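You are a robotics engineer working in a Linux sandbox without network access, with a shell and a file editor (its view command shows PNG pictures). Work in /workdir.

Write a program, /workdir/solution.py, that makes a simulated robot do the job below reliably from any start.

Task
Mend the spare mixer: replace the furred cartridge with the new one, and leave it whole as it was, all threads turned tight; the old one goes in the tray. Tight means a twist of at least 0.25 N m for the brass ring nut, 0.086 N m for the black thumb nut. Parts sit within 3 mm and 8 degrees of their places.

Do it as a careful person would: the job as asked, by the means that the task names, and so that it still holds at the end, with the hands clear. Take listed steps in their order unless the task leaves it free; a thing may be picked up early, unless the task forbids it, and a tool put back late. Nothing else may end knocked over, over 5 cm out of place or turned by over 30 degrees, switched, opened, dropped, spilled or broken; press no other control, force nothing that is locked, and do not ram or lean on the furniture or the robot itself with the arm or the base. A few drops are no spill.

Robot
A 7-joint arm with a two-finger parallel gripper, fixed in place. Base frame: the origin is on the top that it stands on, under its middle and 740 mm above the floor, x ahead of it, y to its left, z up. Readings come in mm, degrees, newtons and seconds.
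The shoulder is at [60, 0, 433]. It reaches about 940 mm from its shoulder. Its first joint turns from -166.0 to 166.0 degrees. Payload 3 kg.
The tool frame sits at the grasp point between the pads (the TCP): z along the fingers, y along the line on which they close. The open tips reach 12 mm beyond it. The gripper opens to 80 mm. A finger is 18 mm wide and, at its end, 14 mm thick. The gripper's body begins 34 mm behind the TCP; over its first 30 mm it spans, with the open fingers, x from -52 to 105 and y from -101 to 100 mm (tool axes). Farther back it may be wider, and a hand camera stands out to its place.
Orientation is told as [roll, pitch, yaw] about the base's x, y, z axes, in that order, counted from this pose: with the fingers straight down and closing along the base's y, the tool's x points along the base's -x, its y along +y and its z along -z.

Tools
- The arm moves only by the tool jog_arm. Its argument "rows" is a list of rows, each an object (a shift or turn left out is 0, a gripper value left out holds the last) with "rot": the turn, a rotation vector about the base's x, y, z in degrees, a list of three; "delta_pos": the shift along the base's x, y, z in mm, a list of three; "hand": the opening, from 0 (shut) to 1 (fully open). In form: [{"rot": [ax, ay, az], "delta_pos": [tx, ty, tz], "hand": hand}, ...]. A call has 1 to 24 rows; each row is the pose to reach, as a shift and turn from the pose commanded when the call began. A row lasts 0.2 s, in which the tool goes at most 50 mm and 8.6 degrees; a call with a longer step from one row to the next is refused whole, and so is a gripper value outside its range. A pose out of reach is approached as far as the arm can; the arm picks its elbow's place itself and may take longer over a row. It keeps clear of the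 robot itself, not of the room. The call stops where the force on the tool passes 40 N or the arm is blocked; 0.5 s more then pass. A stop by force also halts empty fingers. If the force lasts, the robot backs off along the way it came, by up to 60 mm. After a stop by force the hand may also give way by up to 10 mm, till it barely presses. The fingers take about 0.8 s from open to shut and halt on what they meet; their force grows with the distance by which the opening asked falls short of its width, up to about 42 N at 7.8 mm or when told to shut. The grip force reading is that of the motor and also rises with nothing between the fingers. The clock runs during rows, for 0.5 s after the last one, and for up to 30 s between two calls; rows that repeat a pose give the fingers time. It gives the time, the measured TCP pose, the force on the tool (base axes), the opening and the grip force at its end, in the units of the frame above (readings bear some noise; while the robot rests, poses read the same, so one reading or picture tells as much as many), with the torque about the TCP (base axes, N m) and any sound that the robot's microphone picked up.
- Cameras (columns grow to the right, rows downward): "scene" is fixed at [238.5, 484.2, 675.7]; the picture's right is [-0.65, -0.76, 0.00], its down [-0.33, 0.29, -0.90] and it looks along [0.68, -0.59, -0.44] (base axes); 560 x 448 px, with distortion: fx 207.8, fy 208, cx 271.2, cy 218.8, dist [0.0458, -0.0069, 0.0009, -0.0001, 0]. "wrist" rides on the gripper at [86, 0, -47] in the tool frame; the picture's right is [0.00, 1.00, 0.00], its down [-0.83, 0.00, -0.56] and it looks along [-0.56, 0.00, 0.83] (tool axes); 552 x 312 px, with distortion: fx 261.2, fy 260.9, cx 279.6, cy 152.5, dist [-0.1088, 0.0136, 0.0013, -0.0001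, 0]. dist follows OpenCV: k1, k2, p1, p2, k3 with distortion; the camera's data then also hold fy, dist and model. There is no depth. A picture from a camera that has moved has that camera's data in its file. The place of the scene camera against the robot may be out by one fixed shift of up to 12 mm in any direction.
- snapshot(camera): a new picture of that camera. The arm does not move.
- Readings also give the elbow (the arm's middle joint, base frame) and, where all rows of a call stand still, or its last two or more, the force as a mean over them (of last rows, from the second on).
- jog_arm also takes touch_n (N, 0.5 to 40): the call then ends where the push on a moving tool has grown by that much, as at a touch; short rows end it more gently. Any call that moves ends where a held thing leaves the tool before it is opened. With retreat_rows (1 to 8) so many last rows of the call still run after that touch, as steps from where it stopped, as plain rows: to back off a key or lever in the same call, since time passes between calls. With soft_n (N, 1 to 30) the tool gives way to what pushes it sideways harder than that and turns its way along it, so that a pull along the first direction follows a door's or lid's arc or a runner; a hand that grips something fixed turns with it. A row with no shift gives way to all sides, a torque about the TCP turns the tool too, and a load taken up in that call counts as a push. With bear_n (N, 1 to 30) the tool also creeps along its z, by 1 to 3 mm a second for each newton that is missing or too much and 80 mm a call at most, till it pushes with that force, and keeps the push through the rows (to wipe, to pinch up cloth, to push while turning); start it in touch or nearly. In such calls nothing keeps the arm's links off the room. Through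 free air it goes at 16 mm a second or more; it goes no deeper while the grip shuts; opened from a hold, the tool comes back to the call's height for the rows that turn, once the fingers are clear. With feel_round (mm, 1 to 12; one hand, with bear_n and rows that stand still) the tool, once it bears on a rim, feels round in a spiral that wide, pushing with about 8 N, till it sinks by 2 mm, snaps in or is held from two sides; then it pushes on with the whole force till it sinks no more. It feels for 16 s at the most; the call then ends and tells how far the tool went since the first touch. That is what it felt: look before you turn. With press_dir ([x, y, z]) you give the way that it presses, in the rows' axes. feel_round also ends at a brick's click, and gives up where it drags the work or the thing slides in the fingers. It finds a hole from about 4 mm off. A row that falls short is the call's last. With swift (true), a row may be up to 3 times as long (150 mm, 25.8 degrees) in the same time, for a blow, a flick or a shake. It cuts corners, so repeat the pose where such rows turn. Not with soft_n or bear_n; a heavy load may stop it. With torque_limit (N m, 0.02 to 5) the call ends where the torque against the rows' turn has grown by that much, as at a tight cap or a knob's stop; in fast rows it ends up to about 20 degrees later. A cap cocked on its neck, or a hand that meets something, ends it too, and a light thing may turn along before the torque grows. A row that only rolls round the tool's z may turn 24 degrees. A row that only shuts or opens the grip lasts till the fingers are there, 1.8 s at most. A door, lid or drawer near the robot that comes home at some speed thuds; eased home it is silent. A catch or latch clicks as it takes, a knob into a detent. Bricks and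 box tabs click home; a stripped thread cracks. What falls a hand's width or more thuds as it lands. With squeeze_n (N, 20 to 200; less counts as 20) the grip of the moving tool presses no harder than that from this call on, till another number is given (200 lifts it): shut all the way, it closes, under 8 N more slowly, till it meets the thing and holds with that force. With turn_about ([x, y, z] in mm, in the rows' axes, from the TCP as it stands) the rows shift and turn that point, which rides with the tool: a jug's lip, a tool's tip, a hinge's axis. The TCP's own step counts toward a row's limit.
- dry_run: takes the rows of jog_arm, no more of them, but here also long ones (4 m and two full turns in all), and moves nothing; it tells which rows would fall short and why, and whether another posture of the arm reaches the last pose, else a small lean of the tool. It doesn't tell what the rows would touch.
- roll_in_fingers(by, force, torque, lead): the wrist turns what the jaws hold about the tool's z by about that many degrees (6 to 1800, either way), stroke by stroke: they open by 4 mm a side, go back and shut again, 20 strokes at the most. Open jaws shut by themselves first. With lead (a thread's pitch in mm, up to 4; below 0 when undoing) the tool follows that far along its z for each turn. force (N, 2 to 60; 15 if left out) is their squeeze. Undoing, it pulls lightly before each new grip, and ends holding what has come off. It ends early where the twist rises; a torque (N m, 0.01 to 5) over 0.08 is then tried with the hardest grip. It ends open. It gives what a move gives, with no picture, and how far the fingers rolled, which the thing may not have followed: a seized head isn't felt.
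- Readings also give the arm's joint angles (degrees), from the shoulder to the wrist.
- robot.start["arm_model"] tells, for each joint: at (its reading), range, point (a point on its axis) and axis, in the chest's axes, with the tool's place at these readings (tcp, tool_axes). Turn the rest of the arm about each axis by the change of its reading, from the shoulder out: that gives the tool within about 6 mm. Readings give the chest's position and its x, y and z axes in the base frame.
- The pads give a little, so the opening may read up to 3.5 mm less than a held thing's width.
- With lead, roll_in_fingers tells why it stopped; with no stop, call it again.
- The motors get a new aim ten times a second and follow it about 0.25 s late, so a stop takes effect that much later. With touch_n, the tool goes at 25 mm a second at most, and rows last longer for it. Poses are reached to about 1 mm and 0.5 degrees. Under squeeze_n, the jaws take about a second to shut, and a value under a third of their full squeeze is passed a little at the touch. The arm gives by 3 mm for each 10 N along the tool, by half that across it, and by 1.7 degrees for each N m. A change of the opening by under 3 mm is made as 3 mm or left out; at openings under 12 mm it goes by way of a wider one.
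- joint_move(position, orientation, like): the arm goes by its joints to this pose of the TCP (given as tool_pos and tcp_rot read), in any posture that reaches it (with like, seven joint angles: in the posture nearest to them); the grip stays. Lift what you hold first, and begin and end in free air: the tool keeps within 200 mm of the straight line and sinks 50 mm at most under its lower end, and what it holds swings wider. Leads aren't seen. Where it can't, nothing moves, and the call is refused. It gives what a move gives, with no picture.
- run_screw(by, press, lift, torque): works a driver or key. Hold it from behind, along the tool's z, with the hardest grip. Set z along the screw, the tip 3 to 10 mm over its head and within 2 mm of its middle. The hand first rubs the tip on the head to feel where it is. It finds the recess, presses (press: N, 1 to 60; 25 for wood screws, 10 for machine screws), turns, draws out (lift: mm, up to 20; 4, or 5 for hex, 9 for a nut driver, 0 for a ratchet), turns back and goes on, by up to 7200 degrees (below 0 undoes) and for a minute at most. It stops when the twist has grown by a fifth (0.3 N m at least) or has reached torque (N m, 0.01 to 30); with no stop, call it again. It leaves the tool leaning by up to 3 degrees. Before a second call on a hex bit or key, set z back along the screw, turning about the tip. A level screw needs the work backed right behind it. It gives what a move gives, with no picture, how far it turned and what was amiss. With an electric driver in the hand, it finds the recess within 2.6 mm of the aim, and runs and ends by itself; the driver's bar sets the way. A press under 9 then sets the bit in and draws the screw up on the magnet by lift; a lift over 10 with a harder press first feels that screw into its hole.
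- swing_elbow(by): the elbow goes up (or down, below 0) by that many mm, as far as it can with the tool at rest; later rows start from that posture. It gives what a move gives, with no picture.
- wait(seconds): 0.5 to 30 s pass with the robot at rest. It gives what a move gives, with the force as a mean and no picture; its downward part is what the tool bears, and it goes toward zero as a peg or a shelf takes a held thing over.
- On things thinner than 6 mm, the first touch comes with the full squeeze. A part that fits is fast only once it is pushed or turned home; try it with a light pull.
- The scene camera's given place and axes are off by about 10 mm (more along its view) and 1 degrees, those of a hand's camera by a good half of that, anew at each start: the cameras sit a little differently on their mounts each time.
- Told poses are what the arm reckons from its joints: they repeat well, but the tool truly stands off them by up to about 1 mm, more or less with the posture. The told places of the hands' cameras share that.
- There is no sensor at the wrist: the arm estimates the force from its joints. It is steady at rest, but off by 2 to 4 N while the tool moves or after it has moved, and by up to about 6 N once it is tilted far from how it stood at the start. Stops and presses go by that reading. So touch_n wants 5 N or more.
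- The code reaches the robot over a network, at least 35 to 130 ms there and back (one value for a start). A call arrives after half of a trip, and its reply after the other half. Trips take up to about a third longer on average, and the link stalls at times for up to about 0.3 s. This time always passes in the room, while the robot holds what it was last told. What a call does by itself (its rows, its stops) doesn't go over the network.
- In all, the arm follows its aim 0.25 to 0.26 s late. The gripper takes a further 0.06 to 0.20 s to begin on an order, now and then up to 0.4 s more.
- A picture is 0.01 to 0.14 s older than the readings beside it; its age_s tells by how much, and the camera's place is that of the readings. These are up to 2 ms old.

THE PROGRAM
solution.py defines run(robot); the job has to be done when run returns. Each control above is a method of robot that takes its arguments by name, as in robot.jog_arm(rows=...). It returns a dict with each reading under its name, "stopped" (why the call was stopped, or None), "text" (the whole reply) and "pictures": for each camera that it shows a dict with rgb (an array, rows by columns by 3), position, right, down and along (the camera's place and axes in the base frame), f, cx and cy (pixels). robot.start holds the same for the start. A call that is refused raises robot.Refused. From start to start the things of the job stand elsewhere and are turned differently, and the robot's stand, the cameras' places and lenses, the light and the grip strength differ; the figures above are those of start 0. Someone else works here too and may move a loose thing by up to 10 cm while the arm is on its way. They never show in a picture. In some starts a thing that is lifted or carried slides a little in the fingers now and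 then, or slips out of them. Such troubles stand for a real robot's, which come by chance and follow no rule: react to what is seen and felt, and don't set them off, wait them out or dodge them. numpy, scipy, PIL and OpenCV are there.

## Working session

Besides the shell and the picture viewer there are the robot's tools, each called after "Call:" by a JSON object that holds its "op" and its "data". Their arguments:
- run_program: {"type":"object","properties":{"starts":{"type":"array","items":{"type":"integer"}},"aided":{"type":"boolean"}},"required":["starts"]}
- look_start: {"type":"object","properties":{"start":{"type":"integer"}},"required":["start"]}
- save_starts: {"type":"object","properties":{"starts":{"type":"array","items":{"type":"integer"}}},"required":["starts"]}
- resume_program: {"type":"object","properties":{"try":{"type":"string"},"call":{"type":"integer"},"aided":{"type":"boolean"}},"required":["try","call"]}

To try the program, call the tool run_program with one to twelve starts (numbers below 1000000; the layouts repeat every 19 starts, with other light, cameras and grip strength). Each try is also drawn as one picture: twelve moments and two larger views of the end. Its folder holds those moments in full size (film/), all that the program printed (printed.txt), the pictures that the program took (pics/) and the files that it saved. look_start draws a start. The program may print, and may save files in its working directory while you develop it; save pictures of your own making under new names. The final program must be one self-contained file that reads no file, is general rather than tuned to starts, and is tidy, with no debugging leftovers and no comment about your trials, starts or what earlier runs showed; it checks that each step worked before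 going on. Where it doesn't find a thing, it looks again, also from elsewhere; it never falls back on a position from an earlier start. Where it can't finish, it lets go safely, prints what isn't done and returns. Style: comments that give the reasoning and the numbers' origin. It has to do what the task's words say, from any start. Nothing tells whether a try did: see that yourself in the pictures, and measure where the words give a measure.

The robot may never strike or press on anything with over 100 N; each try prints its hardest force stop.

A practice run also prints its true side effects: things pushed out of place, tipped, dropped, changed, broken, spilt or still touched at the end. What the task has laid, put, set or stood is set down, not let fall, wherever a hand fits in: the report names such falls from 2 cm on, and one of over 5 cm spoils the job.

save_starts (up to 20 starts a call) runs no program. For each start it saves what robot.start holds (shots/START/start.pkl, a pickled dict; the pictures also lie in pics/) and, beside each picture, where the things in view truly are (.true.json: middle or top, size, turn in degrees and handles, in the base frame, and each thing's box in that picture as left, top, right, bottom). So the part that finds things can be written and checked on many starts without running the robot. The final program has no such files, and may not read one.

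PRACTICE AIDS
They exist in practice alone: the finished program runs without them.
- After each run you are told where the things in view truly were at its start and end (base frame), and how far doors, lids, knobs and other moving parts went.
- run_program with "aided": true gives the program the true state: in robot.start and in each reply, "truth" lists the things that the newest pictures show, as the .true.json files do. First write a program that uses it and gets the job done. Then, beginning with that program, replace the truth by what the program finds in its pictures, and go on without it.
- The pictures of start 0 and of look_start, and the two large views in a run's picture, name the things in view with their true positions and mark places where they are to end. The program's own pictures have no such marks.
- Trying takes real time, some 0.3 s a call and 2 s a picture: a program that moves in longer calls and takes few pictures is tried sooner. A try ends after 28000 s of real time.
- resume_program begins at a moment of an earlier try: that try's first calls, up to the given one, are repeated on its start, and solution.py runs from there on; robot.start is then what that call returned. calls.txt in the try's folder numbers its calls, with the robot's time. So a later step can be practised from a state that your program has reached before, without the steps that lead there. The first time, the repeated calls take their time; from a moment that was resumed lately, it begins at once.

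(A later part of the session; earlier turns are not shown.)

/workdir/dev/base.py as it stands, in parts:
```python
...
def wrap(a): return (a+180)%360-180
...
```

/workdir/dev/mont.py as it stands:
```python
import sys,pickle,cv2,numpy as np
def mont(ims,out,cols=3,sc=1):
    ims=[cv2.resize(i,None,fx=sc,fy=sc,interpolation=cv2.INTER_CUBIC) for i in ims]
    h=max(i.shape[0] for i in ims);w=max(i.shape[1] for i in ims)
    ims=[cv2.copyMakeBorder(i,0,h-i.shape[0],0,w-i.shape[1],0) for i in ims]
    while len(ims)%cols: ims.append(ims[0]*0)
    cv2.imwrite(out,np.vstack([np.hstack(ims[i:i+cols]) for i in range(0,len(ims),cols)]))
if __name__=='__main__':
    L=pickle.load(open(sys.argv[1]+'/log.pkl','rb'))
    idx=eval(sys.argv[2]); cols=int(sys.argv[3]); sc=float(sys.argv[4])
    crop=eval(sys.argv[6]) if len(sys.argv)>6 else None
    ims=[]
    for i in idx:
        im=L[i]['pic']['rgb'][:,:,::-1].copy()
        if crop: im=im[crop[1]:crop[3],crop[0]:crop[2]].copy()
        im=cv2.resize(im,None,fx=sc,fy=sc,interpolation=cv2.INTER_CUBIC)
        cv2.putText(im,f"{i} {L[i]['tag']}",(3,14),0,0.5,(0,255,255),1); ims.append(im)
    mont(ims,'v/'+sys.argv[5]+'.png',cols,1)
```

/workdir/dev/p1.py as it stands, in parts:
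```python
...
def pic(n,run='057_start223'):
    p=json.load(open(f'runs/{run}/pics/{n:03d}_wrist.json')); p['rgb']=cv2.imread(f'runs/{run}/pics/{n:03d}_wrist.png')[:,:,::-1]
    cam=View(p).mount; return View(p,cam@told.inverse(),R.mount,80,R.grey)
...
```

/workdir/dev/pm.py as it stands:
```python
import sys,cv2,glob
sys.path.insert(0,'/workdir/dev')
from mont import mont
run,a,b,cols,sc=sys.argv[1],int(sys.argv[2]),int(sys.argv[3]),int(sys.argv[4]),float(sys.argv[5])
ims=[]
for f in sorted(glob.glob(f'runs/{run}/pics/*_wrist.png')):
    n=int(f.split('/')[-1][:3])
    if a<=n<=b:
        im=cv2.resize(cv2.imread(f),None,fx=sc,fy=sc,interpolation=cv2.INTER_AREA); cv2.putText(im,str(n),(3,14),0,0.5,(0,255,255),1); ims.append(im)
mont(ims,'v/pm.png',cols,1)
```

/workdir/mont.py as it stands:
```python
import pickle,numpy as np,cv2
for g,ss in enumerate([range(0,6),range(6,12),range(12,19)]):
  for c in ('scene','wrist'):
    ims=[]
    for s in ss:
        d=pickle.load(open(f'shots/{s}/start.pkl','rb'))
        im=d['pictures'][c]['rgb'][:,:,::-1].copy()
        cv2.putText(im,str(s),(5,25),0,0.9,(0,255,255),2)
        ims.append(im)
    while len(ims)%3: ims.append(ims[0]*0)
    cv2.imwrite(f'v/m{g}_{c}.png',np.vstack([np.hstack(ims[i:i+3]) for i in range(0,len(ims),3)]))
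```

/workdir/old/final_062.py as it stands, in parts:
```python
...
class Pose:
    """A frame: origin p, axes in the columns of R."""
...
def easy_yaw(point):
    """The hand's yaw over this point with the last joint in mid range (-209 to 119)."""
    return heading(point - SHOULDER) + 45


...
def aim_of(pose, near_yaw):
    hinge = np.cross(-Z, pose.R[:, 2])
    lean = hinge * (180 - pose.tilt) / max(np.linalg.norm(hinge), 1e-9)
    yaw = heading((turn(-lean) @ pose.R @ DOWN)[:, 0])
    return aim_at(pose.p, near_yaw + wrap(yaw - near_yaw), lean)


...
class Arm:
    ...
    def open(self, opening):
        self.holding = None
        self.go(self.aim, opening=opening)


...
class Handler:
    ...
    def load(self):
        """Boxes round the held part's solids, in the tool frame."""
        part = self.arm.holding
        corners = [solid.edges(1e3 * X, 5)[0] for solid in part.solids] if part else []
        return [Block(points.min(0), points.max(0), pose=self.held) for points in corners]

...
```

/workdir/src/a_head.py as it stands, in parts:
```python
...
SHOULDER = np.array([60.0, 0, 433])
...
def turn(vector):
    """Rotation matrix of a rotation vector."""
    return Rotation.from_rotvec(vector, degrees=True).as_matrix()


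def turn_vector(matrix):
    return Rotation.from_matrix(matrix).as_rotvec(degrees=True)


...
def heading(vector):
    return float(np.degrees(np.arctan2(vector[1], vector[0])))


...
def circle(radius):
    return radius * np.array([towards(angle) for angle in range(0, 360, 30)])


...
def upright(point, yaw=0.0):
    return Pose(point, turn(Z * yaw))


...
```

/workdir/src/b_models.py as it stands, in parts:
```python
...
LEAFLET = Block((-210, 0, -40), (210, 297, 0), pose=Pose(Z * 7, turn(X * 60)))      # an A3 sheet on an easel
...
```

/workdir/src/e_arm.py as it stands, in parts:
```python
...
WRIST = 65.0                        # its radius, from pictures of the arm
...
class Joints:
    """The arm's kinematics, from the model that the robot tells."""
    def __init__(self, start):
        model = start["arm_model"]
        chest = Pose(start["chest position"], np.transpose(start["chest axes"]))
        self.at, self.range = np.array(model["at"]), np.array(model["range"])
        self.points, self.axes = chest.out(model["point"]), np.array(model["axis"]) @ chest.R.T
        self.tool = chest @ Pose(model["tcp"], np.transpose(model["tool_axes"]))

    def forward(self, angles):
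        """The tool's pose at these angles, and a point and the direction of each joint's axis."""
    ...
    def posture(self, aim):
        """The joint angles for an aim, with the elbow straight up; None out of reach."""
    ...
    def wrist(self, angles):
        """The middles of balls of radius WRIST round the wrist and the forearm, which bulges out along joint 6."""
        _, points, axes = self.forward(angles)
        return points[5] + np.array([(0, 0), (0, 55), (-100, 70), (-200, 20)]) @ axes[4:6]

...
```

```bash
cd /workdir && sed -n 330,470p src/g_hand.py; grep -n "LEAFLET" src/b_models.py; cat runs/063_start247/pics/266_wrist.json; echo; cat dev/fake.py | head -60
```

```text
        way = ((aim, opening), (backed(aim, 25), opening), (backed(aim, 55), WIDE), (raised(backed(aim, 55), 40), WIDE))
        return all(self.bench.room(stop, obstacles, width) > 2 for stop, width in way) and self.reaches(aim)

    def grasp(self, part):
        """The best aim for taking a part as it lies and its width there, or None.

        Next to something else it may be taken with the side of the pads, which reach 9 mm from their middle.
        """
        obstacles = self.bench.obstacles(part)
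        for (point, yaws, width), off in itertools.product(grips(part, self.bench.where[part]), (0, 5, 7.5)):
            point = point + off * towards(self.bench.way_out(part))
            aims = (aim for _, aim in sorted(self.grasp_options(part, point, yaws, width), key=first)
                    if self.gets_to(aim, width + PLAY, obstacles))
            if best := list(itertools.islice(aims, 8)):
                return min(best, key=self.arm.joints.awkward), width
        return None

    def nudge(self, part):
        """The first and last aim of the best push with one open finger that gets a part more room, or None.

        The hand may swing as for a grip, and heel over onto that finger, which lifts its body out of a narrow gap.
        """
        bench, pose = self.bench, self.bench.where[part]
        obstacles, bulk, middle = bench.obstacles(part), pose.out(part.bulk), pose.out(part.middle)
        floor = np.fmax(bulk[:, 2].min(), bench.level(middle))
        hands = [(6 * abs(aside) + angle % 90 + abs(swing) / 3 + heel / 2, aside, angle, swing, heel, side)
                 for aside in (0, -1, 1) for angle in range(0, 360, 45) for swing in (-32, -20, -10, -3, 20, 33, 45)
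                 for heel in (0, 30) for side in (-1, 1)]
        options = []
        for bearing, length in itertools.product(bench.way_out(part) + np.arange(0, 360, 15), NUDGES):
            push = length * towards(bearing)
            end = middle + push
            if bench.inland(end) >= min(50, bench.inland(middle)) and not bench.blocks(part, push):
                freedom = cdist([end[:2]], obstacles[:, :2]).min() + length
                # Along the leaflet, the way out leads away from the mixer and, above all, from the robot's plate.
                freedom += min(apart(end, bench.mixer.p), 300) / 4 + min(STAND[0].distance([end]), 300) / 3
                options += [(cost - freedom, push, *hand) for cost, *hand in hands]
        for _, push, aside, angle, swing, heel, side in sorted(options, key=first):
            track = upright(at_height(middle, floor + 4 + abs(swing) / 10 + heel / 6), heading(push))
            tip = track.out([track.into(bulk)[:, 0].min() - 14, aside * (part.radius / 2 + 5), 0])
            yaw = easiest(track.yaw + angle, tip)
            aim = aim_at(tip, yaw, swing * towards(yaw + 90) - side * heel * towards(yaw))
            aim[:3] -= pose_of(aim).R @ [0, side * (WIDE / 2 + 7), 12]
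            way = np.linspace(aim, aim + aim_at(push, 0), 6)
            if (all(bench.room(stop, obstacles, WIDE) > 1.5 and bench.under_fingers(stop, WIDE) > 1.5 for stop in way)
                    and self.gets_to(aim, WIDE, bench.obstacles()) and self.gets_to(way[-1], WIDE, obstacles)):
                return aim, way[-1]
        return None

    def get_at(self, part):
        """The best grasp of a part, which is first pushed to where there is one."""
        for _ in range(TRIES):
            if grasp := self.grasp(part):
                return grasp
            if not (push := self.nudge(part)):
                break
            trace("nudge", part.name, push[0], push[1])
            self.travel(backed(push[0], 55), WIDE)
            if self.arm.feel(push[0], step=4) < 3:
                self.arm.feel(push[1], step=4)
            else:
                self.arm.barred.append(push[0])
            self.arm.go(backed(self.arm.aim, 55), step=15)
            self.locate(part)
        raise Setback(f"the hand can't get at the {part.name}")

    @staticmethod
    def righting(part, held):
        """The least tilt with which a part held like this can be put down, and the hand's swing for it."""
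        swings = np.arange(-72, 73, 2)
        ups = (turn(np.outer(swings, Y)) @ DOWN)[:, 2].T
        tilts = np.degrees(np.arccos(np.clip(held.R[:, 2] @ ups, -1, 1)))
        clear = (HAND_CORNERS @ ups).min(0) > (held.out(part.points) @ ups).min(0) + 4
        # The lever can be rolled down over its tip from a little beyond the dead centre, at a tilt
        # of 102 degrees; held askew, only from short of it.
        rolls = part is LEVER and not by_its_ends(held)
        limits = np.where(rolls & (held.R[:, 0] @ ups < -0.3), 108 - 30 * held.R[1, 0] ** 2, 55)
        # What can't be stood up at once is laid squarely on its side or back; else it may fall any way.
        rest = 176 if rolls else 90
        costs = np.where(tilts > limits, rest + np.abs(tilts - rest), tilts)
        return min(zip(costs[clear], swings[clear]), key=lambda option: option[0] + abs(option[1]) / 5)

    def close_on(self, part, aim, width):
        """Go the last bit to an aim, stopping at any touch, and shut the fingers on the part."""
        arm = self.arm
        arm.settle(arm.aim)
        if arm.feel(aim, step=4, force=8) > 2.5:
            raise Setback(f"the fingers met something over the {part.name}")
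        arm.shut(part, width)
        trace("grip", part.name, arm.opening, arm.at - aim)
        self.held, self.taken_at = arm.pose.inverse() @ self.bench.where[part], aim
        self.held.p[1] -= self.held.out(part.middle)[1]     # the fingers centre it

    def pick(self, part):
        """Take up a loose part, keeping it in view on the way down."""
        arm, bench = self.arm, self.bench
        aim, width = self.get_at(part)
        trace("pick", part.name, aim, width)
        self.travel(backed(aim, 55), WIDE)
        for distance, opening in ((40, WIDE), (30, width + PLAY)):
            shift = self.confirm(part) @ bench.where[part].inverse()
            bench.note(part, shift @ bench.where[part])
            aim = aim_of(shift @ pose_of(aim), aim[5])
            arm.go(backed(aim, distance), opening=opening)
        try:
            self.close_on(part, aim, width)
        except Setback:
            arm.barred.append(aim)
            raise
        if not arm.go(backed(arm.aim, 40), step=10):
            raise Setback(f"the {part.name} is caught on something")

    def free_spots(self):
        """(cost, spot) for parking a part: near the mixer, yet with room all round for the hand and for rolling."""
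        bench, found = self.bench, []
        spots = bench.board.out([(x, y, 0) for x in range(-235, 320, 15) for y in range(-180, 241, 15)])
        for spot, level, inland in zip(spots, bench.levels(spots), bench.inland(spots)):
            way, reach = apart(spot, bench.mixer.p), apart(spot, SHOULDER)
            lacks = [130 - inland, 160 - STAND[0].distance([spot]), 170 - way, abs(reach - 510) - 140]
            if level in (0, BOARD_TOP) and 310 < reach < 720:
                found.append((way / 10 + np.maximum(0, lacks).sum() / 3, at_height(spot, level)))
        return found

    @staticmethod
    def next_grip(aim, pose):
        """Roughly the aim for a better grip on a part that this aim puts down at this pose."""
        if pose.tilt > 160:     # leaning away from the lever's handle
            return aim_at(aim[:3], easiest(pose.yaw + 180, pose.p), 40 * towards(pose.yaw - 90))
        if np.abs(aim[3:5]).max() > 1:      # straight, or leaning the other way if it still lies
            return aim_at(aim[:3], aim[5], -0.3 * aim[3:5] * (pose.tilt > 45))
        return aim_at(aim[:3], easiest(aim[5] + 180, pose.p))

    def set_down_aim(self, spots, margin, tips):
        """The aim that stands the held part on the best of these (cost, spot) that leaves room, or None.

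        The ground has to be even for margin round its foot. tips are angles by which the
        hand may lean outward to reach farther.
        """
        bench, part, width = self.bench, self.arm.holding, self.arm.width
        obstacles, load = bench.obstacles(part), self.load()
        tilt, swing = self.righting(part, self.held)
23:LEAFLET = Block((-210, 0, -40), (210, 297, 0), pose=Pose(Z * 7, turn(X * 60)))      # an A3 sheet on an easel
{"position": [596.5, 471.0, 89.4], "right": [-0.7044, -0.7098, 0.0001], "down": [-0.491, 0.4875, 0.722], "along": [-0.5125, 0.5086, -0.6919], "f": 261.2, "cx": 279.6, "cy": 152.5, "fy": 260.9, "dist": [-0.1088, 0.0136, 0.0013, -0.0001, 0], "model": "radial", "age_s": 0.048}
exec(open('/workdir/dev/geo.py').read())
for f in sorted(glob.glob('/workdir/'+__import__('os').environ.get('SRC','src')+'/[g-h]_*.py')): exec(compile(open(f).read(),f,'exec'))
def trace(*a): pass
def fitter(R):
    class Rob: start=R.L[0][2]
    F=Fitter(Rob); F.bench=R.bench(); F.camera=R.v(R.snaps[0]); F.arm.mount=R.mount; F.arm.grey=R.grey
    F.bench.note(TRAY,R.mixer@Pose((275,0,10))); return F
PARTS={p.name:p for p in (THUMB_NUT,LEVER,COLLAR,RING_NUT,OLD,NEW,TRAY)}
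def truth_at(R,i,name,fwd=False):
    ks=[k for k in R.snaps if k>=i] if fwd else [k for k in R.snaps if k<=i][::-1]
    return next((t for k in ks for t in R.L[k][2].get('truth',[]) if name in t['name'] and 'centre' in t),None)
def state(F,R,i,but=None):
    """bench from the latest truth"""
    for n,p in PARTS.items():
        t=truth_at(R,i,n)
        if t and p is not but:
            c=(p.points.min(0)+p.points.max(0))/2*([1,1,1] if p is LEVER else [0,0,1])
            F.bench.where[p]=Pose(t['centre'],turn(Z*t['yaw'])@turn(X*t['tilt']))@Pose(-c)
```

```bash
cd /workdir && cat > dev/r1.py <<'E'
"""r1.py RUN a b : hand aims at a run's pictures (from their json)"""
import sys,json,glob,numpy as np
sys.path.insert(0,'/workdir/old')
from final_062 import *
def aims(run):
    out={}
    for f in sorted(glob.glob(f'/workdir/runs/{run}/pics/*_wrist.json')):
        j=json.load(open(f)); n=int(f.split('/')[-1][:3])
        C=np.array([j['right'],j['down'],j['along']]).T
        M=np.array([[0,1,0],[-.829,0,-.559],[-.559,0,.829]]).T
        R=C@M.T; u,_,v=np.linalg.svd(R); R=u@v
        p=np.array(j['position'])-R@[86,0,-47]
        out[n]=aim_of(Pose(p,R),easy_yaw(p))
    return out
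if __name__=='__main__':
    np.set_printoptions(precision=0,suppress=True)
    for n,a in aims(sys.argv[1]).items():
        if int(sys.argv[2])<=n<=int(sys.argv[3]): print(n,a)
E
python dev/r1.py 063_start247 240 310; sed -n 208,268p runs/063_start247/calls.txt | awk '{printf "%s:%s:%s  ", $1,$2,$4}'
```

```text
241 [467. 199. 225.   0.  -0.   0.]
242 [467. 199. 225.   0.  -0.   0.]
246 [466. 199. 225.   0.   0. 105.]
247 [466. 199. 225.   0.   0. 105.]
250 [521. 447.  76.   0.   0. 105.]
256 [521. 437. 125.   0.   0.  89.]
261 [533. 547. 116.  -0.   0. 185.]
264 [532. 536.  76.   9.   9. 135.]
266 [530. 537.  62.   9.   9. 135.]
280 [523. 446.  67.  -6. -10. -31.]
286 [516. 453. 125.  -0.  -0. -46.]
291 [515. 439. 117.   0.  -0.  44.]
294 [521. 446.  76.  -0.   0. 105.]
296 [522. 446.  61.   0.   0. 105.]
307 [466. 198. 221.  -0.   1. 191.]
308 [466. 198. 221.  -0.   0. 191.]
208:376.4:jog_arm  209:377.2:jog_arm  210:377.4:snapshot  211:377.6:snapshot  212:381.6:jog_arm  213:383.0:jog_arm  214:383.2:snapshot  215:384.0:jog_arm  216:385.5:jog_arm  217:386.7:jog_arm  218:388.7:jog_arm  219:390.0:jog_arm  220:390.1:snapshot  221:395.0:jog_arm  222:396.6:joint_move  223:397.4:jog_arm  224:397.6:snapshot  225:404.4:jog_arm  226:405.4:jog_arm  227:405.5:snapshot  228:406.4:jog_arm  229:406.6:snapshot  230:407.9:jog_arm  231:408.9:jog_arm  232:410.0:jog_arm  233:411.0:jog_arm  234:413.3:jog_arm  235:414.7:jog_arm  236:416.4:jog_arm  237:422.9:jog_arm  238:424.3:jog_arm  239:426.2:jog_arm  240:428.6:joint_move  241:430.4:jog_arm  242:430.6:snapshot  243:436.6:jog_arm  244:438.0:jog_arm  245:439.5:jog_arm  246:440.5:jog_arm  247:442.6:jog_arm  248:442.7:snapshot  249:448.1:jog_arm  250:449.6:joint_move  251:450.4:jog_arm  252:450.5:snapshot  253:457.0:jog_arm  254:458.0:jog_arm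  255:458.2:snapshot  256:459.0:jog_arm  257:459.2:snapshot  258:460.5:jog_arm  259:461.6:jog_arm  260:463.8:jog_arm  261:465.6:jog_arm  262:467.0:jog_arm  263:472.6:jog_arm  264:473.5:jog_arm  265:475.6:joint_move  266:476.4:jog_arm  267:476.6:snapshot  268:476.8:snapshot  
```

```bash
cd /workdir && cat > dev/r2.py <<'E'
import sys,json,cv2,numpy as np
sys.path.insert(0,'/workdir/dev')
from r1 import *
from mont import mont
run='063_start247'
def wire(c,yaw):
    P=upright((c[0],c[1],0),yaw)
    out=[]
    for x in (-210,210):
        a,b,d=(x,-96,0),(x,58,265),(x,96,0)
        out+=[(a,b),(b,d),(a,d)]
    out+=[((-210,-96,0),(210,-96,0)),((-210,58,265),(210,58,265))]
    return [P.out(np.linspace(a,b,120)) for a,b in out]
ims=[]
for n in (188,247,250,256,261,266,286,294,353):
    j=json.load(open(f'runs/{run}/pics/{n:03d}_wrist.json')); im=cv2.imread(f'runs/{run}/pics/{n:03d}_wrist.png')
    C=np.array([j['right'],j['down'],j['along']]); K=np.array([[j['f'],0,j['cx']],[0,j['fy'],j['cy']],[0,0,1]])
    for c,yaw,col in (((181,380),27,(0,255,0)),((154,376),30,(0,0,255))):
        for w in wire(c,yaw):
            q=(w-j['position'])@C.T; q=q[(q[:,2]>20)&(np.hypot(q[:,0],q[:,1])<1.6*q[:,2])]
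            if len(q):
                for p in cv2.projectPoints(q,np.zeros(3),np.zeros(3),K,np.array(j['dist'],float))[0][:,0]: cv2.circle(im,tuple(map(int,p)),1,col,-1)
    cv2.putText(im,str(n),(3,14),0,0.5,(0,255,255),1); ims.append(im)
mont(ims,'v/pm.png',3,1)
E
python dev/r2.py
```

```text
(no output)
```

View /workdir/v/pm.png

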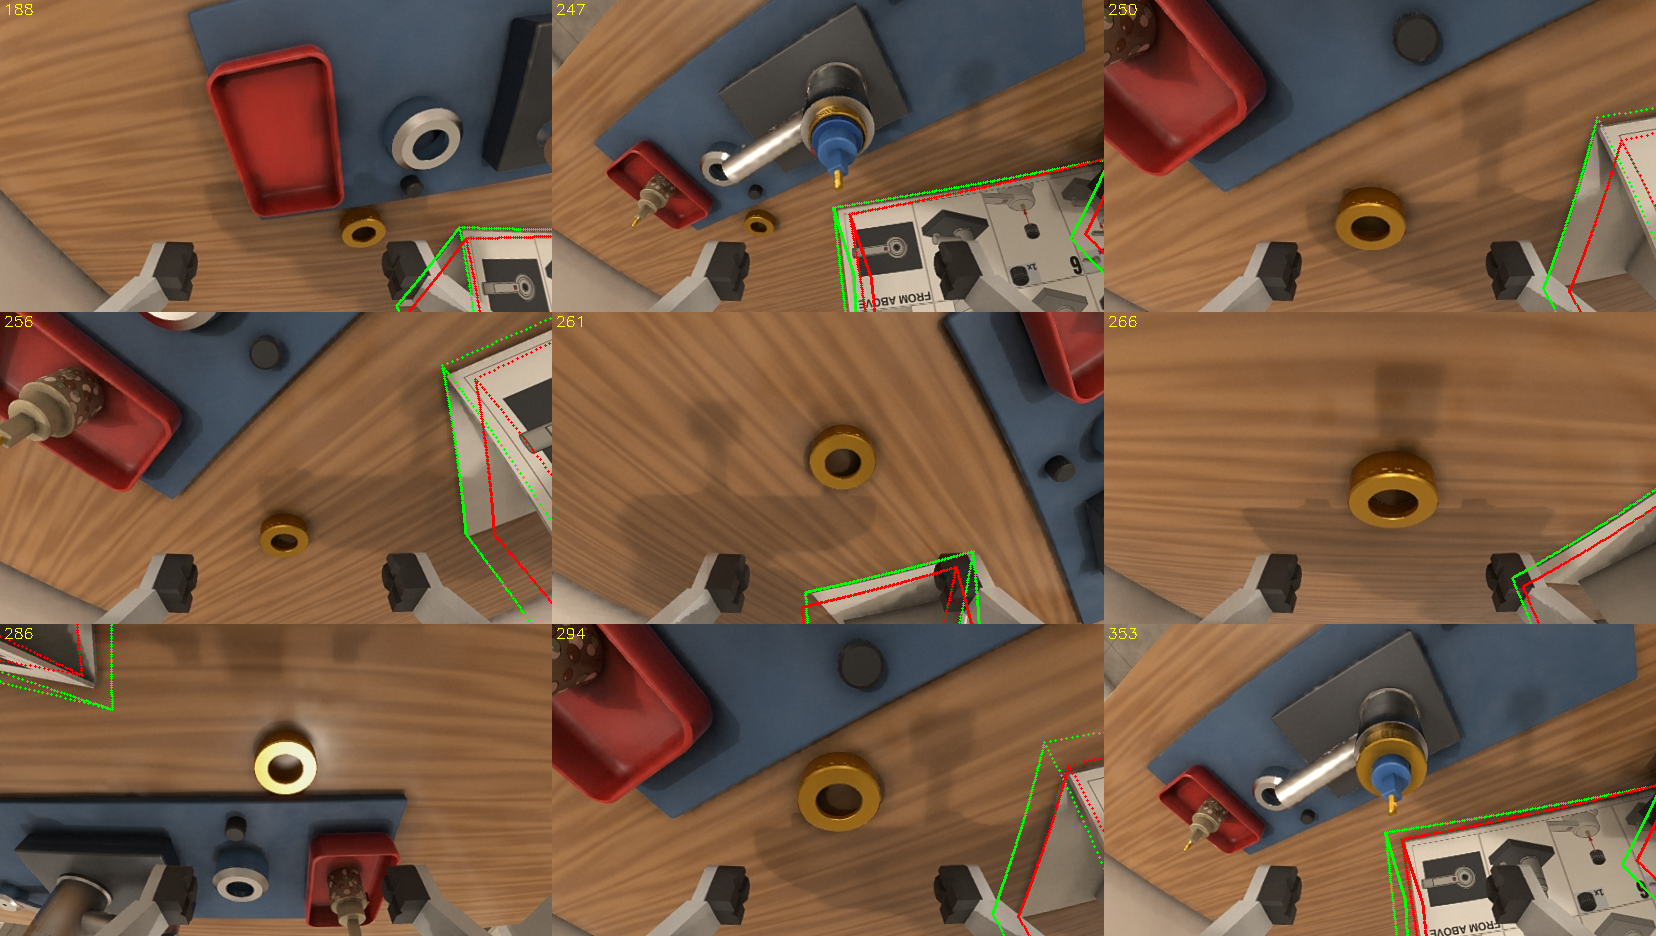

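```bash
cd /workdir; cat > solution.py <<'E'
def run(robot):
    s = robot.start
    print({k: s.get(k) for k in ("time_s", "tool_pos", "tcp_rot", "joint angles", "elbow", "contact_force", "ft_torque", "opening", "stopped", "heard")})
    for cam in ("scene", "wrist"):
        r = robot.snapshot(camera=cam)
        print(cam, [(t["name"], t.get("centre"), t.get("yaw"), t.get("tilt")) for t in r.get("truth", []) if "leaflet" in t["name"] or "ring" in t["name"]])
E
cp solution.py dev/stub.py
```

```text
(no output)
```

Call:
{"op": "resume_program", "data": {"try": "063_start247", "call": 238, "aided": true}}

```text
start 247: the program ran to its end; ended at 425 s after 2 calls; force stops 0; side effects: mixer nut is still touched; picture: runs/064_start247/film.png
truly, at the start (base frame, mm): new cartridge middle [655.0, 203.0, 40.0], turned 30.0 degrees; chrome tap lever middle [490.0, 222.0, 161.0], turned 45.0 degrees; chrome collar middle [467.0, 198.0, 127.0], turned 45.0 degrees; black thumb nut middle [467.0, 198.0, 174.0], turned 45.0 degrees; tray top [661.0, 393.0, 14.0], turned 45.0 degrees; tap leaflet middle [181.0, 380.0, 133.0], turned 27.0 degrees; spare mixer middle [489.0, 220.0, 67.0], turned 45.0 degrees
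truly, at the end (base frame, mm): new cartridge middle [468.0, 200.0, 135.0], turned 45.0 degrees; chrome tap lever middle [419.0, 66.0, 25.0], turned 45.0 degrees; brass ring nut middle [523.0, 446.0, 47.0], turned -146.0 degrees; chrome collar middle [576.0, 330.0, 24.0], turned 105.0 degrees; black thumb nut middle [534.0, 372.0, 17.0], turned 17.0 degrees; furred cartridge middle [663.0, 393.0, 54.0], turned 45.0 degrees; tray top [661.0, 393.0, 14.0], turned 45.0 degrees; tray middle [661.0, 393.0, 24.0], turned 45.0 degrees; tap parts board middle [488.0, 220.0, 5.0], turned 45.0 degrees; spare mixer middle [489.0, 221.0, 67.0], turned 45.0 degrees; tap leaflet middle [154.0, 376.0, 133.0], turned 30.0 degrees
{'time_s': 424.3, 'tool_pos': [522.8, 445.7, 61.5], 'tcp_rot': [-0.2, -12.1, -30.4], 'joint angles': [84.1, 63.6, -39.2, 99.1, 44.6, 33.0, 54.4], 'elbow': [143.9, 304.0, 515.8], 'contact_force': [-0.4, 2.5, 1.4], 'ft_torque': [-0.23, 0.02, 0.11], 'opening': 46.1, 'stopped': None, 'heard': None}
scene [('brass ring nut', [523.0, 446.0, 47.0], -147.0, 0), ('tap leaflet', [154.0, 376.0, 133.0], 30.0, 0)]
wrist [('brass ring nut', [523.0, 446.0, 47.0], -146.0, 0), ('tap leaflet', [154.0, 376.0, 133.0], 30.0, 0)]
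```

```bash
cd /workdir && cp old/final_062.py solution.py && ls runs/*/log.pkl | wc -l; ls runs/*/log.pkl | cut -d/ -f2 | cut -d_ -f1 | uniq -c | tr '\n' ';'; du -sh runs; nproc; free -g; cat dev/geo.py; cat dev/lay.py
```

```text
196
      1 002;      1 003;      1 004;      1 005;      1 006;      1 007;      1 008;      1 009;      1 010;      1 011;     10 012;      2 013;      3 014;     10 015;      2 017;      9 018;      8 019;     12 020;      4 021;      6 022;      3 023;      4 024;      8 025;     11 027;      8 028;      5 036;     12 040;      1 042;      1 046;     12 047;      1 052;      1 053;     12 054;      1 055;      1 056;      3 058;     12 059;     12 060;     12 061;9.8G	runs
2
               total        used        free      shared  buff/cache   available
Mem:               3           0           3           0           0           3
Swap:              0           0           0
import sys,pickle,glob,json,copy
sys.path.insert(0,'/workdir/dev')
for f in sorted(glob.glob('/workdir/'+__import__('os').environ.get('SRC','src')+'/[a-f]_*.py')): exec(compile(open(f).read(),f,'exec'))
from mont import mont
R0=np.diag([-1.,1,-1])
def toolpose(r): return Pose(r['tool_pos'],Rotation.from_euler('xyz',r['tcp_rot'],degrees=True).as_matrix()@R0)
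def load(run,mount=None):
    V=[]
    for l in pickle.load(open(f'/workdir/runs/{run}/log.pkl','rb')):
        v=View(l['pic'],toolpose(l['reading']),mount,l['reading']['opening']); v.tag=l['tag']; v.T={t['name']:t for t in l['snap'].get('truth',[]) if 'centre' in t}; V.append(v)
    return V
def moved(solids,z):
    out=[copy.copy(s) for s in solids]
    for s in out: s.pose=Pose((0,0,z))@s.pose
    return out
def draw(v,things,sc=3,crop=None,gam=1,pad=12,size=None):
    im=(255*(v.rgb[:,:,::-1]/255)**gam).astype('u1'); P=[v.outline(s,p)[1] for s,p in things]; A=np.vstack(P) if P else np.zeros((0,2))
    if crop is None: crop=(0,0,*v.size)
    if crop=='auto':
        if not len(A): A=np.array([[0,0],v.size])
        c=(A.min(0)+A.max(0))/2; h=(A.max(0)-A.min(0)).max()/2+pad; crop=(max(0,int(c[0]-h)),max(0,int(c[1]-h)),int(c[0]+h),int(c[1]+h))
        if size: sc=size/(2*h)
    im=cv2.resize(im[crop[1]:crop[3],crop[0]:crop[2]],None,fx=sc,fy=sc,interpolation=cv2.INTER_CUBIC)
    for q in (A-crop[:2]+.5)*sc-.5: cv2.circle(im,(int(round(q[0]*4)),int(round(q[1]*4))),4,(0,255,0),-1,16,2)
    return im
from scipy.spatial import cKDTree
def cal(st):
    p,R,q,S=pickle.load(open('/workdir/dev/cal.pkl','rb'))[st]; return Pose(p,R),Pose(q,S)
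def fitdims(make,P,items,reaches=(3,2,2),prior=3):
    """items: (view,pose,others)"""
    P=dict(P); K=list(P)
    for reach in reaches:
        J=[];r=[];W=[]
        for v,pose,oth in items:
            S=make(**P); pts,px,nm=v.outline(S,pose,oth,2)
            if not len(pts): continue
            off,w=v.nearest_edges(px,nm,reach); eye=pose.into(v.camera.p)
            def near(S):
                E=[s.edges(eye,.3) for s in S]; D=np.vstack([e[0] for e in E]); T=np.vstack([e[1] for e in E]); i=cKDTree(D).query(pts)[1]
                q=D[i]+T[i]*np.sum((pts-D[i])*T[i],1)[:,None]; return np.sum((v.project(pose.out(q))-px)*nm,1)
            b=near(S); J.append(np.stack([(near(make(**{**P,k:P[k]+.1}))-b)/.1 for k in K],1)); r.append(-off); W.append(w)
        J=np.vstack(J); r=np.concatenate(r); W=np.concatenate(W); d=np.zeros(len(K))
        for sc in np.geomspace(reach,max(.4,reach/5),6):
            t=W/(1+((r+J@d)/sc)**2)**2; H=J.T@(J*t[:,None])+np.eye(len(K))/prior**2; d=-np.linalg.solve(H,J.T@(t*r))
        for k,x in zip(K,d): P[k]+=x
    sd=np.sqrt(np.diag(np.linalg.inv(H)))
    print(' '.join(f'{k}={P[k]:.1f}({s:.1f})' for k,s in zip(K,sd)),'score',np.mean(np.minimum(1,2*W)*(abs(r+J@d)<.8)).round(2)); return P
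class Run:
    """new-format log; v(i) is the View of the snapshot at or before call i"""
    def __init__(s,name):
        s.dir=glob.glob(f'/workdir/runs/{name}')[0]; s.L=pickle.load(open(s.dir+'/log.pkl','rb')); s.snaps=[i for i,l in enumerate(s.L) if l[0]=='snapshot']
        s.mount=s.grey=None
        try: s.mount,s.mixer,s.grey=[Pose(*x) if isinstance(x,tuple) else x for x in pickle.load(open(f'/tmp/cal_{s.dir.split("/")[-1]}','rb'))]
        except FileNotFoundError:
            V=[s.v(i) for i in s.snaps[:7]]; b=find_board(V[:1]); q,_=find_mixer(V[:4],b); s.mixer,_=calibrate(V,q,[BOARD]+WHOLE,(5,3,2,2)); s.mount=V[0].mount; s.grey=board_grey(V[0],b)
            pickle.dump([(s.mount.p,s.mount.R),(s.mixer.p,s.mixer.R),s.grey],open(f'/tmp/cal_{s.dir.split("/")[-1]}','wb'))
    def r(s,i): return next(l[2] for l in s.L[i::-1] if isinstance(l[2],dict) and 'tool_pos' in l[2])
    def v(s,i):
        i=max(k for k in s.snaps if k<=i); r=s.r(i); p=s.L[i][2]
        v=View(p['pictures']['wrist'],toolpose(r),s.mount,r['opening'],s.grey); v.T={t['name']:t for t in p.get('truth',[]) if 'centre' in t}; v.i=i; return v
    def bench(s): return Bench(s.mixer,[s.v(i) for i in s.snaps[:7]])
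def lab(im,t): cv2.putText(im,str(t),(3,14),0,.5,(0,255,255)); return im
import json,glob,numpy as np,pickle
def lay(s):
    T={}
    for f in glob.glob(f'/workdir/shots/{s}/pics/*.true.json'):
        for t in json.load(open(f))['things']:
            t.setdefault('centre',t.get('top')); T[t['name']]=t
    return T
def frame(s):
    T=lay(s%19); n=np.array(T['black thumb nut']['centre'] if 'black thumb nut' in T else T['chrome collar']['centre'],float)
    return n*[1,1,0],T['chrome tap lever']['yaw']
if __name__=='__main__':
  for s in range(19):
    T=lay(s); n,y=frame(s); c,sn=np.cos(np.radians(y)),np.sin(np.radians(y))
    uv=lambda p:(round((p[0]-n[0])*c+(p[1]-n[1])*sn),round(-(p[0]-n[0])*sn+(p[1]-n[1])*c)); rr=lambda p:round(np.hypot(p[0]-60,p[1]))
    st=pickle.load(open(f'/workdir/shots/{s}/start.pkl','rb'))
    k=T.get('new cartridge'); l=T.get('tap leaflet'); t=T.get('tray')
    print(s,'mixer',n[:2],'yaw',round(y),'r',rr(n),'az',round(np.degrees(np.arctan2(n[1],n[0]-60))),'sh',uv([60,0]),'cart',k and (uv(k['centre']),k['centre'][2],k.get('yaw'),rr(k['centre'])),'tray',t and (uv(t['centre']),rr(t['centre'])),'leaf',l and (uv(l['centre']),l.get('yaw')),'tool',np.round(st['tool_pos']))
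```

View /workdir/runs/064_start247/film.png

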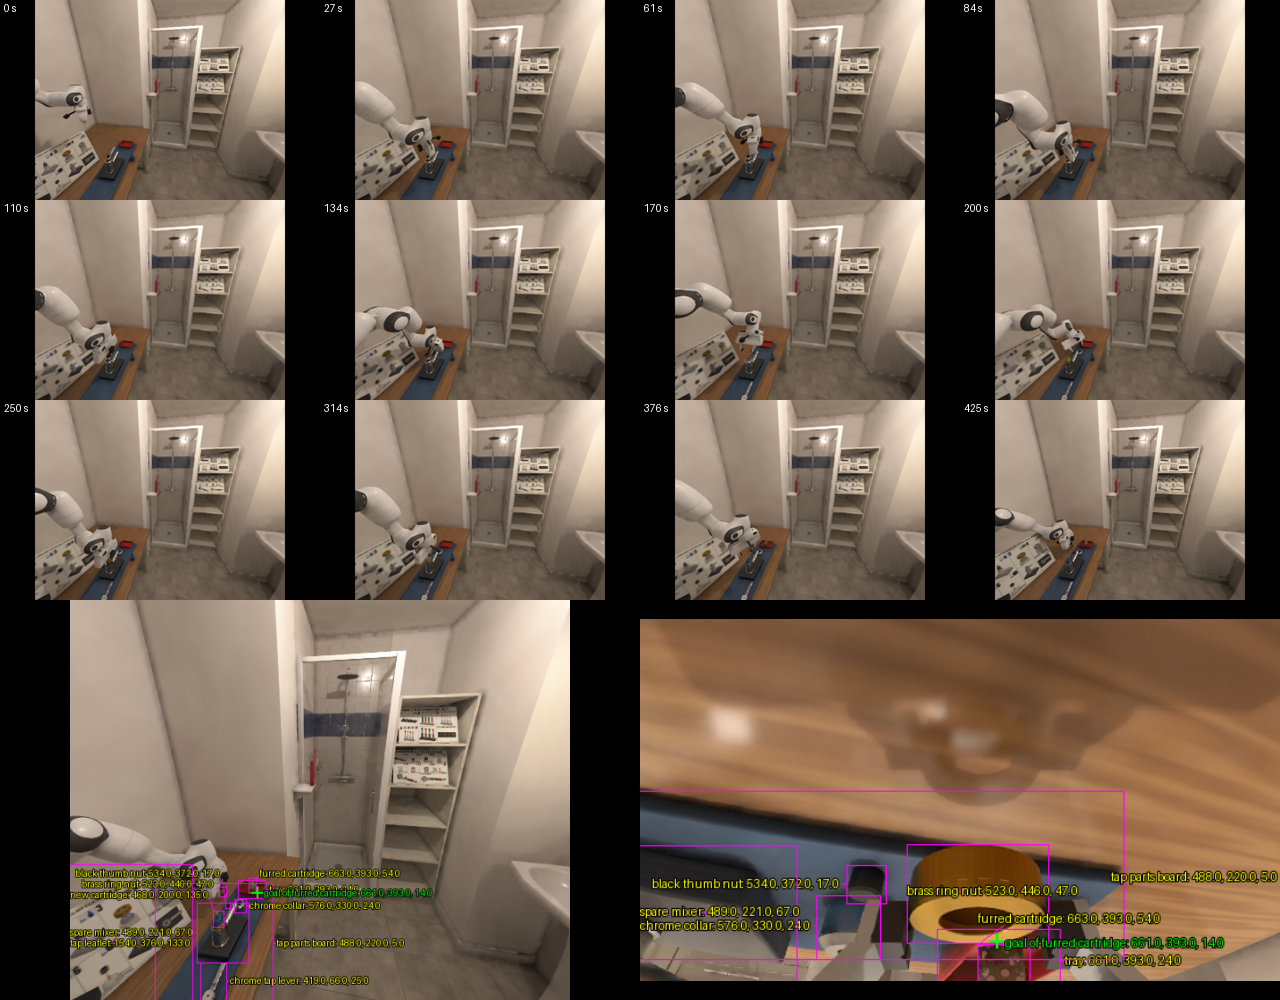

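```bash
cd /workdir && cat > dev/r3.py <<'E'
"""extract light-weight logs: joints, poses, rows, leaflet truth"""
import pickle,glob,sys,os
out={}
for f in sorted(glob.glob('runs/0[4-6]*/log.pkl'))+sorted(glob.glob('runs/027*/log.pkl')):
    try: L=pickle.load(open(f,'rb'))
    except Exception as e: print(f,e); continue
    rec=[];leaf=[]
    for i,(n,kw,r) in enumerate(L):
        if not isinstance(r,dict): continue
        for t in r.get('truth',[]):
            if 'leaflet' in t['name'] and 'centre' in t: leaf.append((i,t['centre'],t['yaw']))
        if 'joint angles' in r: rec.append((i,n,kw,{k:r.get(k) for k in ('joint angles','tool_pos','tcp_rot','stopped','contact_force','opening','time_s')}))
    st={k:L[0][2][k] for k in ('arm_model','chest position','chest axes') if k in L[0][2]}
    out[f.split('/')[1]]=(st,rec,leaf)
pickle.dump(out,open('/tmp/light.pkl','wb'))
E
time python dev/r3.py
cat > dev/r4.py <<'E'
exec(open('/workdir/dev/geo.py').read())
np.set_printoptions(precision=0,suppress=True,linewidth=200)
D=pickle.load(open('/tmp/light.pkl','rb'))
def sheet(c,yaw):
    P=upright((c[0],c[1],0),yaw)@Pose((0,-96,0))
    return (P@LEAFLET.pose).out(np.mgrid[-210:211:14,0:298:11,0:1].reshape(3,-1).T)
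if __name__=='__main__':
    J=Joints(next(iter(D.values()))[0]); q=np.array([84.1, 63.6, -39.2, 99.1, 44.6, 33.0, 54.4])
    print('247',J.forward(q)[0].p,J.wrist(q),cdist(J.wrist(q),sheet((181,380),27)).min(1)-WRIST,cdist(J.wrist(q),sheet((154,376),30)).min(1)-WRIST)
    a=aim_of(J.forward(q)[0],-30); print(a, cdist(J.wrist(J.posture(a)),sheet((181,380),27)).min(1)-WRIST)
    for k,(st,rec,leaf) in D.items():
        if not leaf or 'arm_model' not in st: continue
        J=Joints(st); S=sheet(*leaf[0][1:])
        g=[(cdist(J.wrist(np.array(r['joint angles'])),S).min()-WRIST,i,r['joint angles'][2]) for i,n,kw,r in rec]
        mv=np.linalg.norm(np.subtract(leaf[-1][1],leaf[0][1]))
        if min(g)[0]<45 or mv>1: print(k,'moved',round(mv),'at',next((i for i,c,y in leaf if np.linalg.norm(np.subtract(c,leaf[0][1]))>2),None),'min gap',np.round(min(g)),'max|q3|',max(abs(x[2]) for x in g))
    print(len(D))
E
python dev/r4.py
```

```text
247 [523. 446.  61.] [[407. 432. 253.]
 [385. 482. 244.]
 [315. 482. 317.]
 [270. 423. 401.]] [ 25. -24.  -8.  82.] [49.  6.  2. 89.]
[523. 446.  61.  -6. -10. -30.] [ 87.  42.  87. 188.]
040_start1002 moved 0 at None min gap [ 38. 624.  -2.] max|q3| 151.1
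040_start1003 moved 1 at None min gap [ 57. 326.  14.] max|q3| 96.6
040_start154 moved 0 at None min gap [ 28. 384. -44.] max|q3| 59.2
042_start171 moved 0 at None min gap [ 35. 147.   7.] max|q3| 56.0
053_start209 moved 0 at None min gap [35. 78.  4.] max|q3| 55.6
054_start1025 moved 0 at None min gap [ 25. 334.   3.] max|q3| 60.0
054_start1026 moved 0 at None min gap [ 33. 304.   5.] max|q3| 56.3
054_start1032 moved 0 at None min gap [ 21. 220.   1.] max|q3| 49.6
055_start1032 moved 0 at None min gap [ 21. 220.   1.] max|q3| 49.6
059_start1044 moved 0 at None min gap [ 36. 131. -32.] max|q3| 65.5
059_start1053 moved 0 at None min gap [ 13. 231. -37.] max|q3| 50.1
059_start1056 moved 0 at None min gap [ 20. 193. -12.] max|q3| 74.6
060_start1058 moved 0 at None min gap [ 30. 185.  24.] max|q3| 95.7
060_start1059 moved 0 at None min gap [  7. 147. -44.] max|q3| 139.9
060_start1070 moved 0 at None min gap [-19. 213. -54.] max|q3| 112.6
061_start1082 moved 0 at None min gap [ 20. 371.  -2.] max|q3| 56.6
061_start1083 moved 0 at None min gap [ 29. 381.   2.] max|q3| 63.2
061_start1085 moved 0 at None min gap [ 38. 402. -34.] max|q3| 52.4
061_start1090 moved 0 at None min gap [ 38. 109.  -9.] max|q3| 61.8
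027_start131 moved 0 at None min gap [ 37. 103.  -1.] max|q3| 57.7
027_start133 moved 25 at 102 min gap [-16. 106.   2.] max|q3| 53.8
92
real	0m12.602s
user	0m4.259s
sys	0m2.184s
```

```bash
cd /workdir; cat > dev/r5.py <<'E'
exec(open('/workdir/dev/geo.py').read())
np.set_printoptions(precision=2,suppress=True,linewidth=200)
D=pickle.load(open('/tmp/light.pkl','rb'))
rows=[]
for k,(st,rec,leaf) in D.items():
    if 'arm_model' not in st or not k.startswith(('047','061')): continue
    J=Joints(st)
    for (i0,n0,k0,r0),(i,n,kw,r) in zip(rec,rec[1:]):
        if n!='jog_arm' or r['stopped'] or len(kw['rows'])<8 or 'touch_n' in kw or 'torque_limit' in kw: continue
        q0,q1=np.array(r0['joint angles']),np.array(r['joint angles'])
        if abs(q0[2])>25 or r['tool_pos'][2]>200: continue
        T0=J.forward(q0)[0]; q=q0.copy(); prevR=np.eye(3); dy=0
        for row in kw['rows']:
            goal=Pose(T0.p+row['delta_pos'],turn(row['rot'])@T0.R); dy+=turn_vector(turn(row['rot'])@prevR.T)[2]; prevR=turn(row['rot'])
            for _ in range(2):
                tool,points,axes=J.forward(q); miss=np.r_[goal.p-tool.p,turn_vector(goal.R@tool.R.T)]
                S=np.c_[np.radians(np.cross(axes,tool.p-points)),axes].T; q+=np.linalg.lstsq(S,miss,rcond=1e-4)[0]
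        db=wrap(heading(np.array(r['tool_pos'])-SHOULDER)-heading(np.array(r0['tool_pos'])-SHOULDER))
        rows.append((dy,db,q0[2],q1[2],q[2],np.linalg.norm(J.wrist(q)-J.wrist(q1),axis=1)[1:3].max(),np.linalg.norm(kw['rows'][-1]['delta_pos'])))
A=np.array(rows); print(len(A))
for name,B in (('moving',A[A[:,6]>10]),('roll',A[A[:,6]<=10])):
    M=B[:,:3]; c=np.linalg.lstsq(M,B[:,3],rcond=None)[0]; print(name,len(B),'linear',c,'res',np.percentile(abs(M@c-B[:,3]),[50,90,99,100]))
    print('minnorm res',np.percentile(abs(B[:,4]-B[:,3]),[50,90,99,100]),'ball',np.percentile(B[:,5],[50,90,99,100]),'none',np.percentile(abs(B[:,3]),[50,90,99,100]))
print(A[A[:,6]>10][::12])
E
time python dev/r5.py
```

```text
1089
moving 556 linear [ 0.17 -0.06  0.66] res [ 2.87 15.02 55.26 68.17]
minnorm res [ 0.38  1.26  4.32 58.48] ball [  1.45   3.24  18.16 225.41] none [11.65 28.85 49.35 59.5 ]
roll 533 linear [ 0.18 -0.13  1.15] res [ 1.29  3.48 12.62 16.78]
minnorm res [0.55 1.71 3.52 4.81] ball [1.59 3.07 4.59 5.71] none [40.3 44.2 44.9 45.6]
[[ -90.08   -0.87    7.     -8.6    -9.08    0.53   55.13]
 [ -27.07   -3.9    18.9     9.8    10.48    2.02  134.12]
 [   0.      0.02    1.6     2.      1.83    0.62   20.  ]
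 [ -43.99    9.32    3.7     1.8     0.94    3.46  124.57]
 [ 124.1   -16.35   -0.4    36.3    35.84    1.69  183.54]
 [ -77.98  -10.49    1.4   -12.7   -13.46    0.91  131.51]
 [  15.17   -9.95   -2.      0.4     0.69    1.47  146.03]
 [ -27.41   -2.21   16.1    11.6    11.41    0.32  108.12]
 [  69.26   -1.24   -1.7     4.7     5.55    3.26   10.64]
 [   0.05   -2.7     3.4     1.2     1.2     0.8   288.23]
 [   0.     -0.03    2.2     2.6     2.48    1.3    20.  ]
 [   0.     -0.05    0.6     0.9     0.76    0.63   20.  ]
 [  -0.33   10.25    3.5     2.9     2.3     1.    291.04]
 [-126.31   -9.82    5.    -17.    -16.64    2.1   131.05]
 [  -0.32  -13.61   -0.6    13.     13.5     1.75  307.64]
 [  84.2    -1.35    0.2    16.4    15.93    2.26   79.94]
 [  85.13    2.11    0.5     1.1     1.02    2.5    81.86]
 [ 114.71    2.52   -1.2    -5.9    -6.63    1.41   27.2 ]
 [   0.     -0.01    3.5     4.1     3.83    1.02   20.  ]
 [  17.76    1.64    1.6    -0.9    -0.65    1.59   90.16]
 [ 144.9    14.15    0.8    32.6    32.66    0.66  165.57]
 [ -45.      0.65   -8.    -12.5   -12.02    1.73  113.79]
 [ -59.67  -19.22    1.3    -2.7    -1.48    3.05  217.05]
 [ -96.23   -7.37  -12.8   -30.5   -31.71    1.95   96.84]
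 [-139.06   -3.38    6.9   -15.8   -17.02    2.93   33.67]
 [  86.14  -12.71   -4.5     1.8     3.72    1.94   87.3 ]
 [  23.09   -2.11    0.8    44.9    44.56    5.41   17.04]
 [ -90.     -1.5    10.2    -4.3    -4.37    1.17   14.25]
 [-132.12  -13.48    4.    -20.9   -20.89    0.97  193.68]
 [ 159.72   -4.01   -0.7    25.3    23.2     4.06   26.32]
 [  91.9    -2.91   -2.2    13.5    12.9     1.57   60.72]
 [   0.06   12.35   -5.9    -2.3    -1.97    1.24  288.8 ]
 [ -92.83   23.91    0.5   -21.    -20.32    1.5   286.92]
 [   0.      0.04    3.9     5.1     4.76    3.24   20.  ]
 [ 103.23   -6.02    0.3    24.5    23.95    1.33   72.01]
 [   0.      0.04    3.      3.5     3.36    0.91   20.  ]
 [ -57.46    5.74  -24.7    -5.1    -4.85    0.88   69.49]
 [ -14.46   -1.2     5.5     5.2     4.78    1.78   34.42]
 [  15.08   -3.59    0.4     6.9     6.7     2.33   91.12]
 [  -0.34   10.96    3.8     4.2     3.72    1.14  283.57]
 [ -90.      1.47    1.    -10.7   -11.13    2.59   14.14]
 [ 125.73    9.43   -0.5    25.5    23.89    2.98  137.97]
 [  59.44   17.33  -11.9   -11.1   -12.23    3.03  265.79]
 [ 131.95   -3.38    0.5    29.4    29.84    0.65  139.54]
 [   0.     -0.04    3.5     2.5     3.87    2.16   20.  ]
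 [ 102.99   -0.12    1.     22.1    21.97    1.38  292.17]
 [   0.3     7.22   -1.    -15.2   -15.48    1.47   88.03]]
real	0m11.761s
user	0m11.790s
sys	0m0.111s
```

```bash
cd /workdir && python dev/pm.py 063_start246 240 440 6 0.55; python dev/r1.py 063_start246 240 440
```

```text
249 [291. 471. 157.  -0.  -0.   0.]
256 [291. 470. 225.   0.  -0.  45.]
257 [291. 470. 225.   0.  -0.  45.]
261 [290. 469. 225.   0.   0. 150.]
262 [290. 469. 225.   0.   0. 150.]
265 [229. 640.  86.   0.   0.  90.]
267 [229. 640.  71.   0.   0.  90.]
280 [223. 635. 135.   0.  -0.  30.]
286 [293. 625. 125.  -0.   0. 250.]
291 [256. 637.  88. -18. -31. 150.]
293 [264. 632.  76. -18. -31. 150.]
307 [295. 619. 135.  -0.   0. 205.]
312 [275. 619. 166.  -0.  -0. -20.]
316 [308. 637.  89. -15.  26.  30.]
318 [301. 635.  76. -15.  26.  30.]
332 [276. 619. 135.   0.   0. -20.]
337 [290. 626. 123.  -0.   0. 250.]
345 [287. 627. 134.  -0.  -0. 250.]
351 [245. 616. 126.  -0.  -0. -17.]
358 [258. 624.  86. -12.   3. 255.]
360 [257. 621.  72. -12.   3. 255.]
373 [275. 341.  77.   9.  -9.  45.]
380 [269. 333. 135.   0.   0.  58.]
383 [283. 335. 164.   0.   0. 148.]
387 [274. 340.  86.   0.  -0.  90.]
389 [274. 340.  71.   0.  -0.  90.]
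399 [291. 469. 221.  -0.   0. 229.]
400 [291. 469. 221.  -0.   0. 229.]
```

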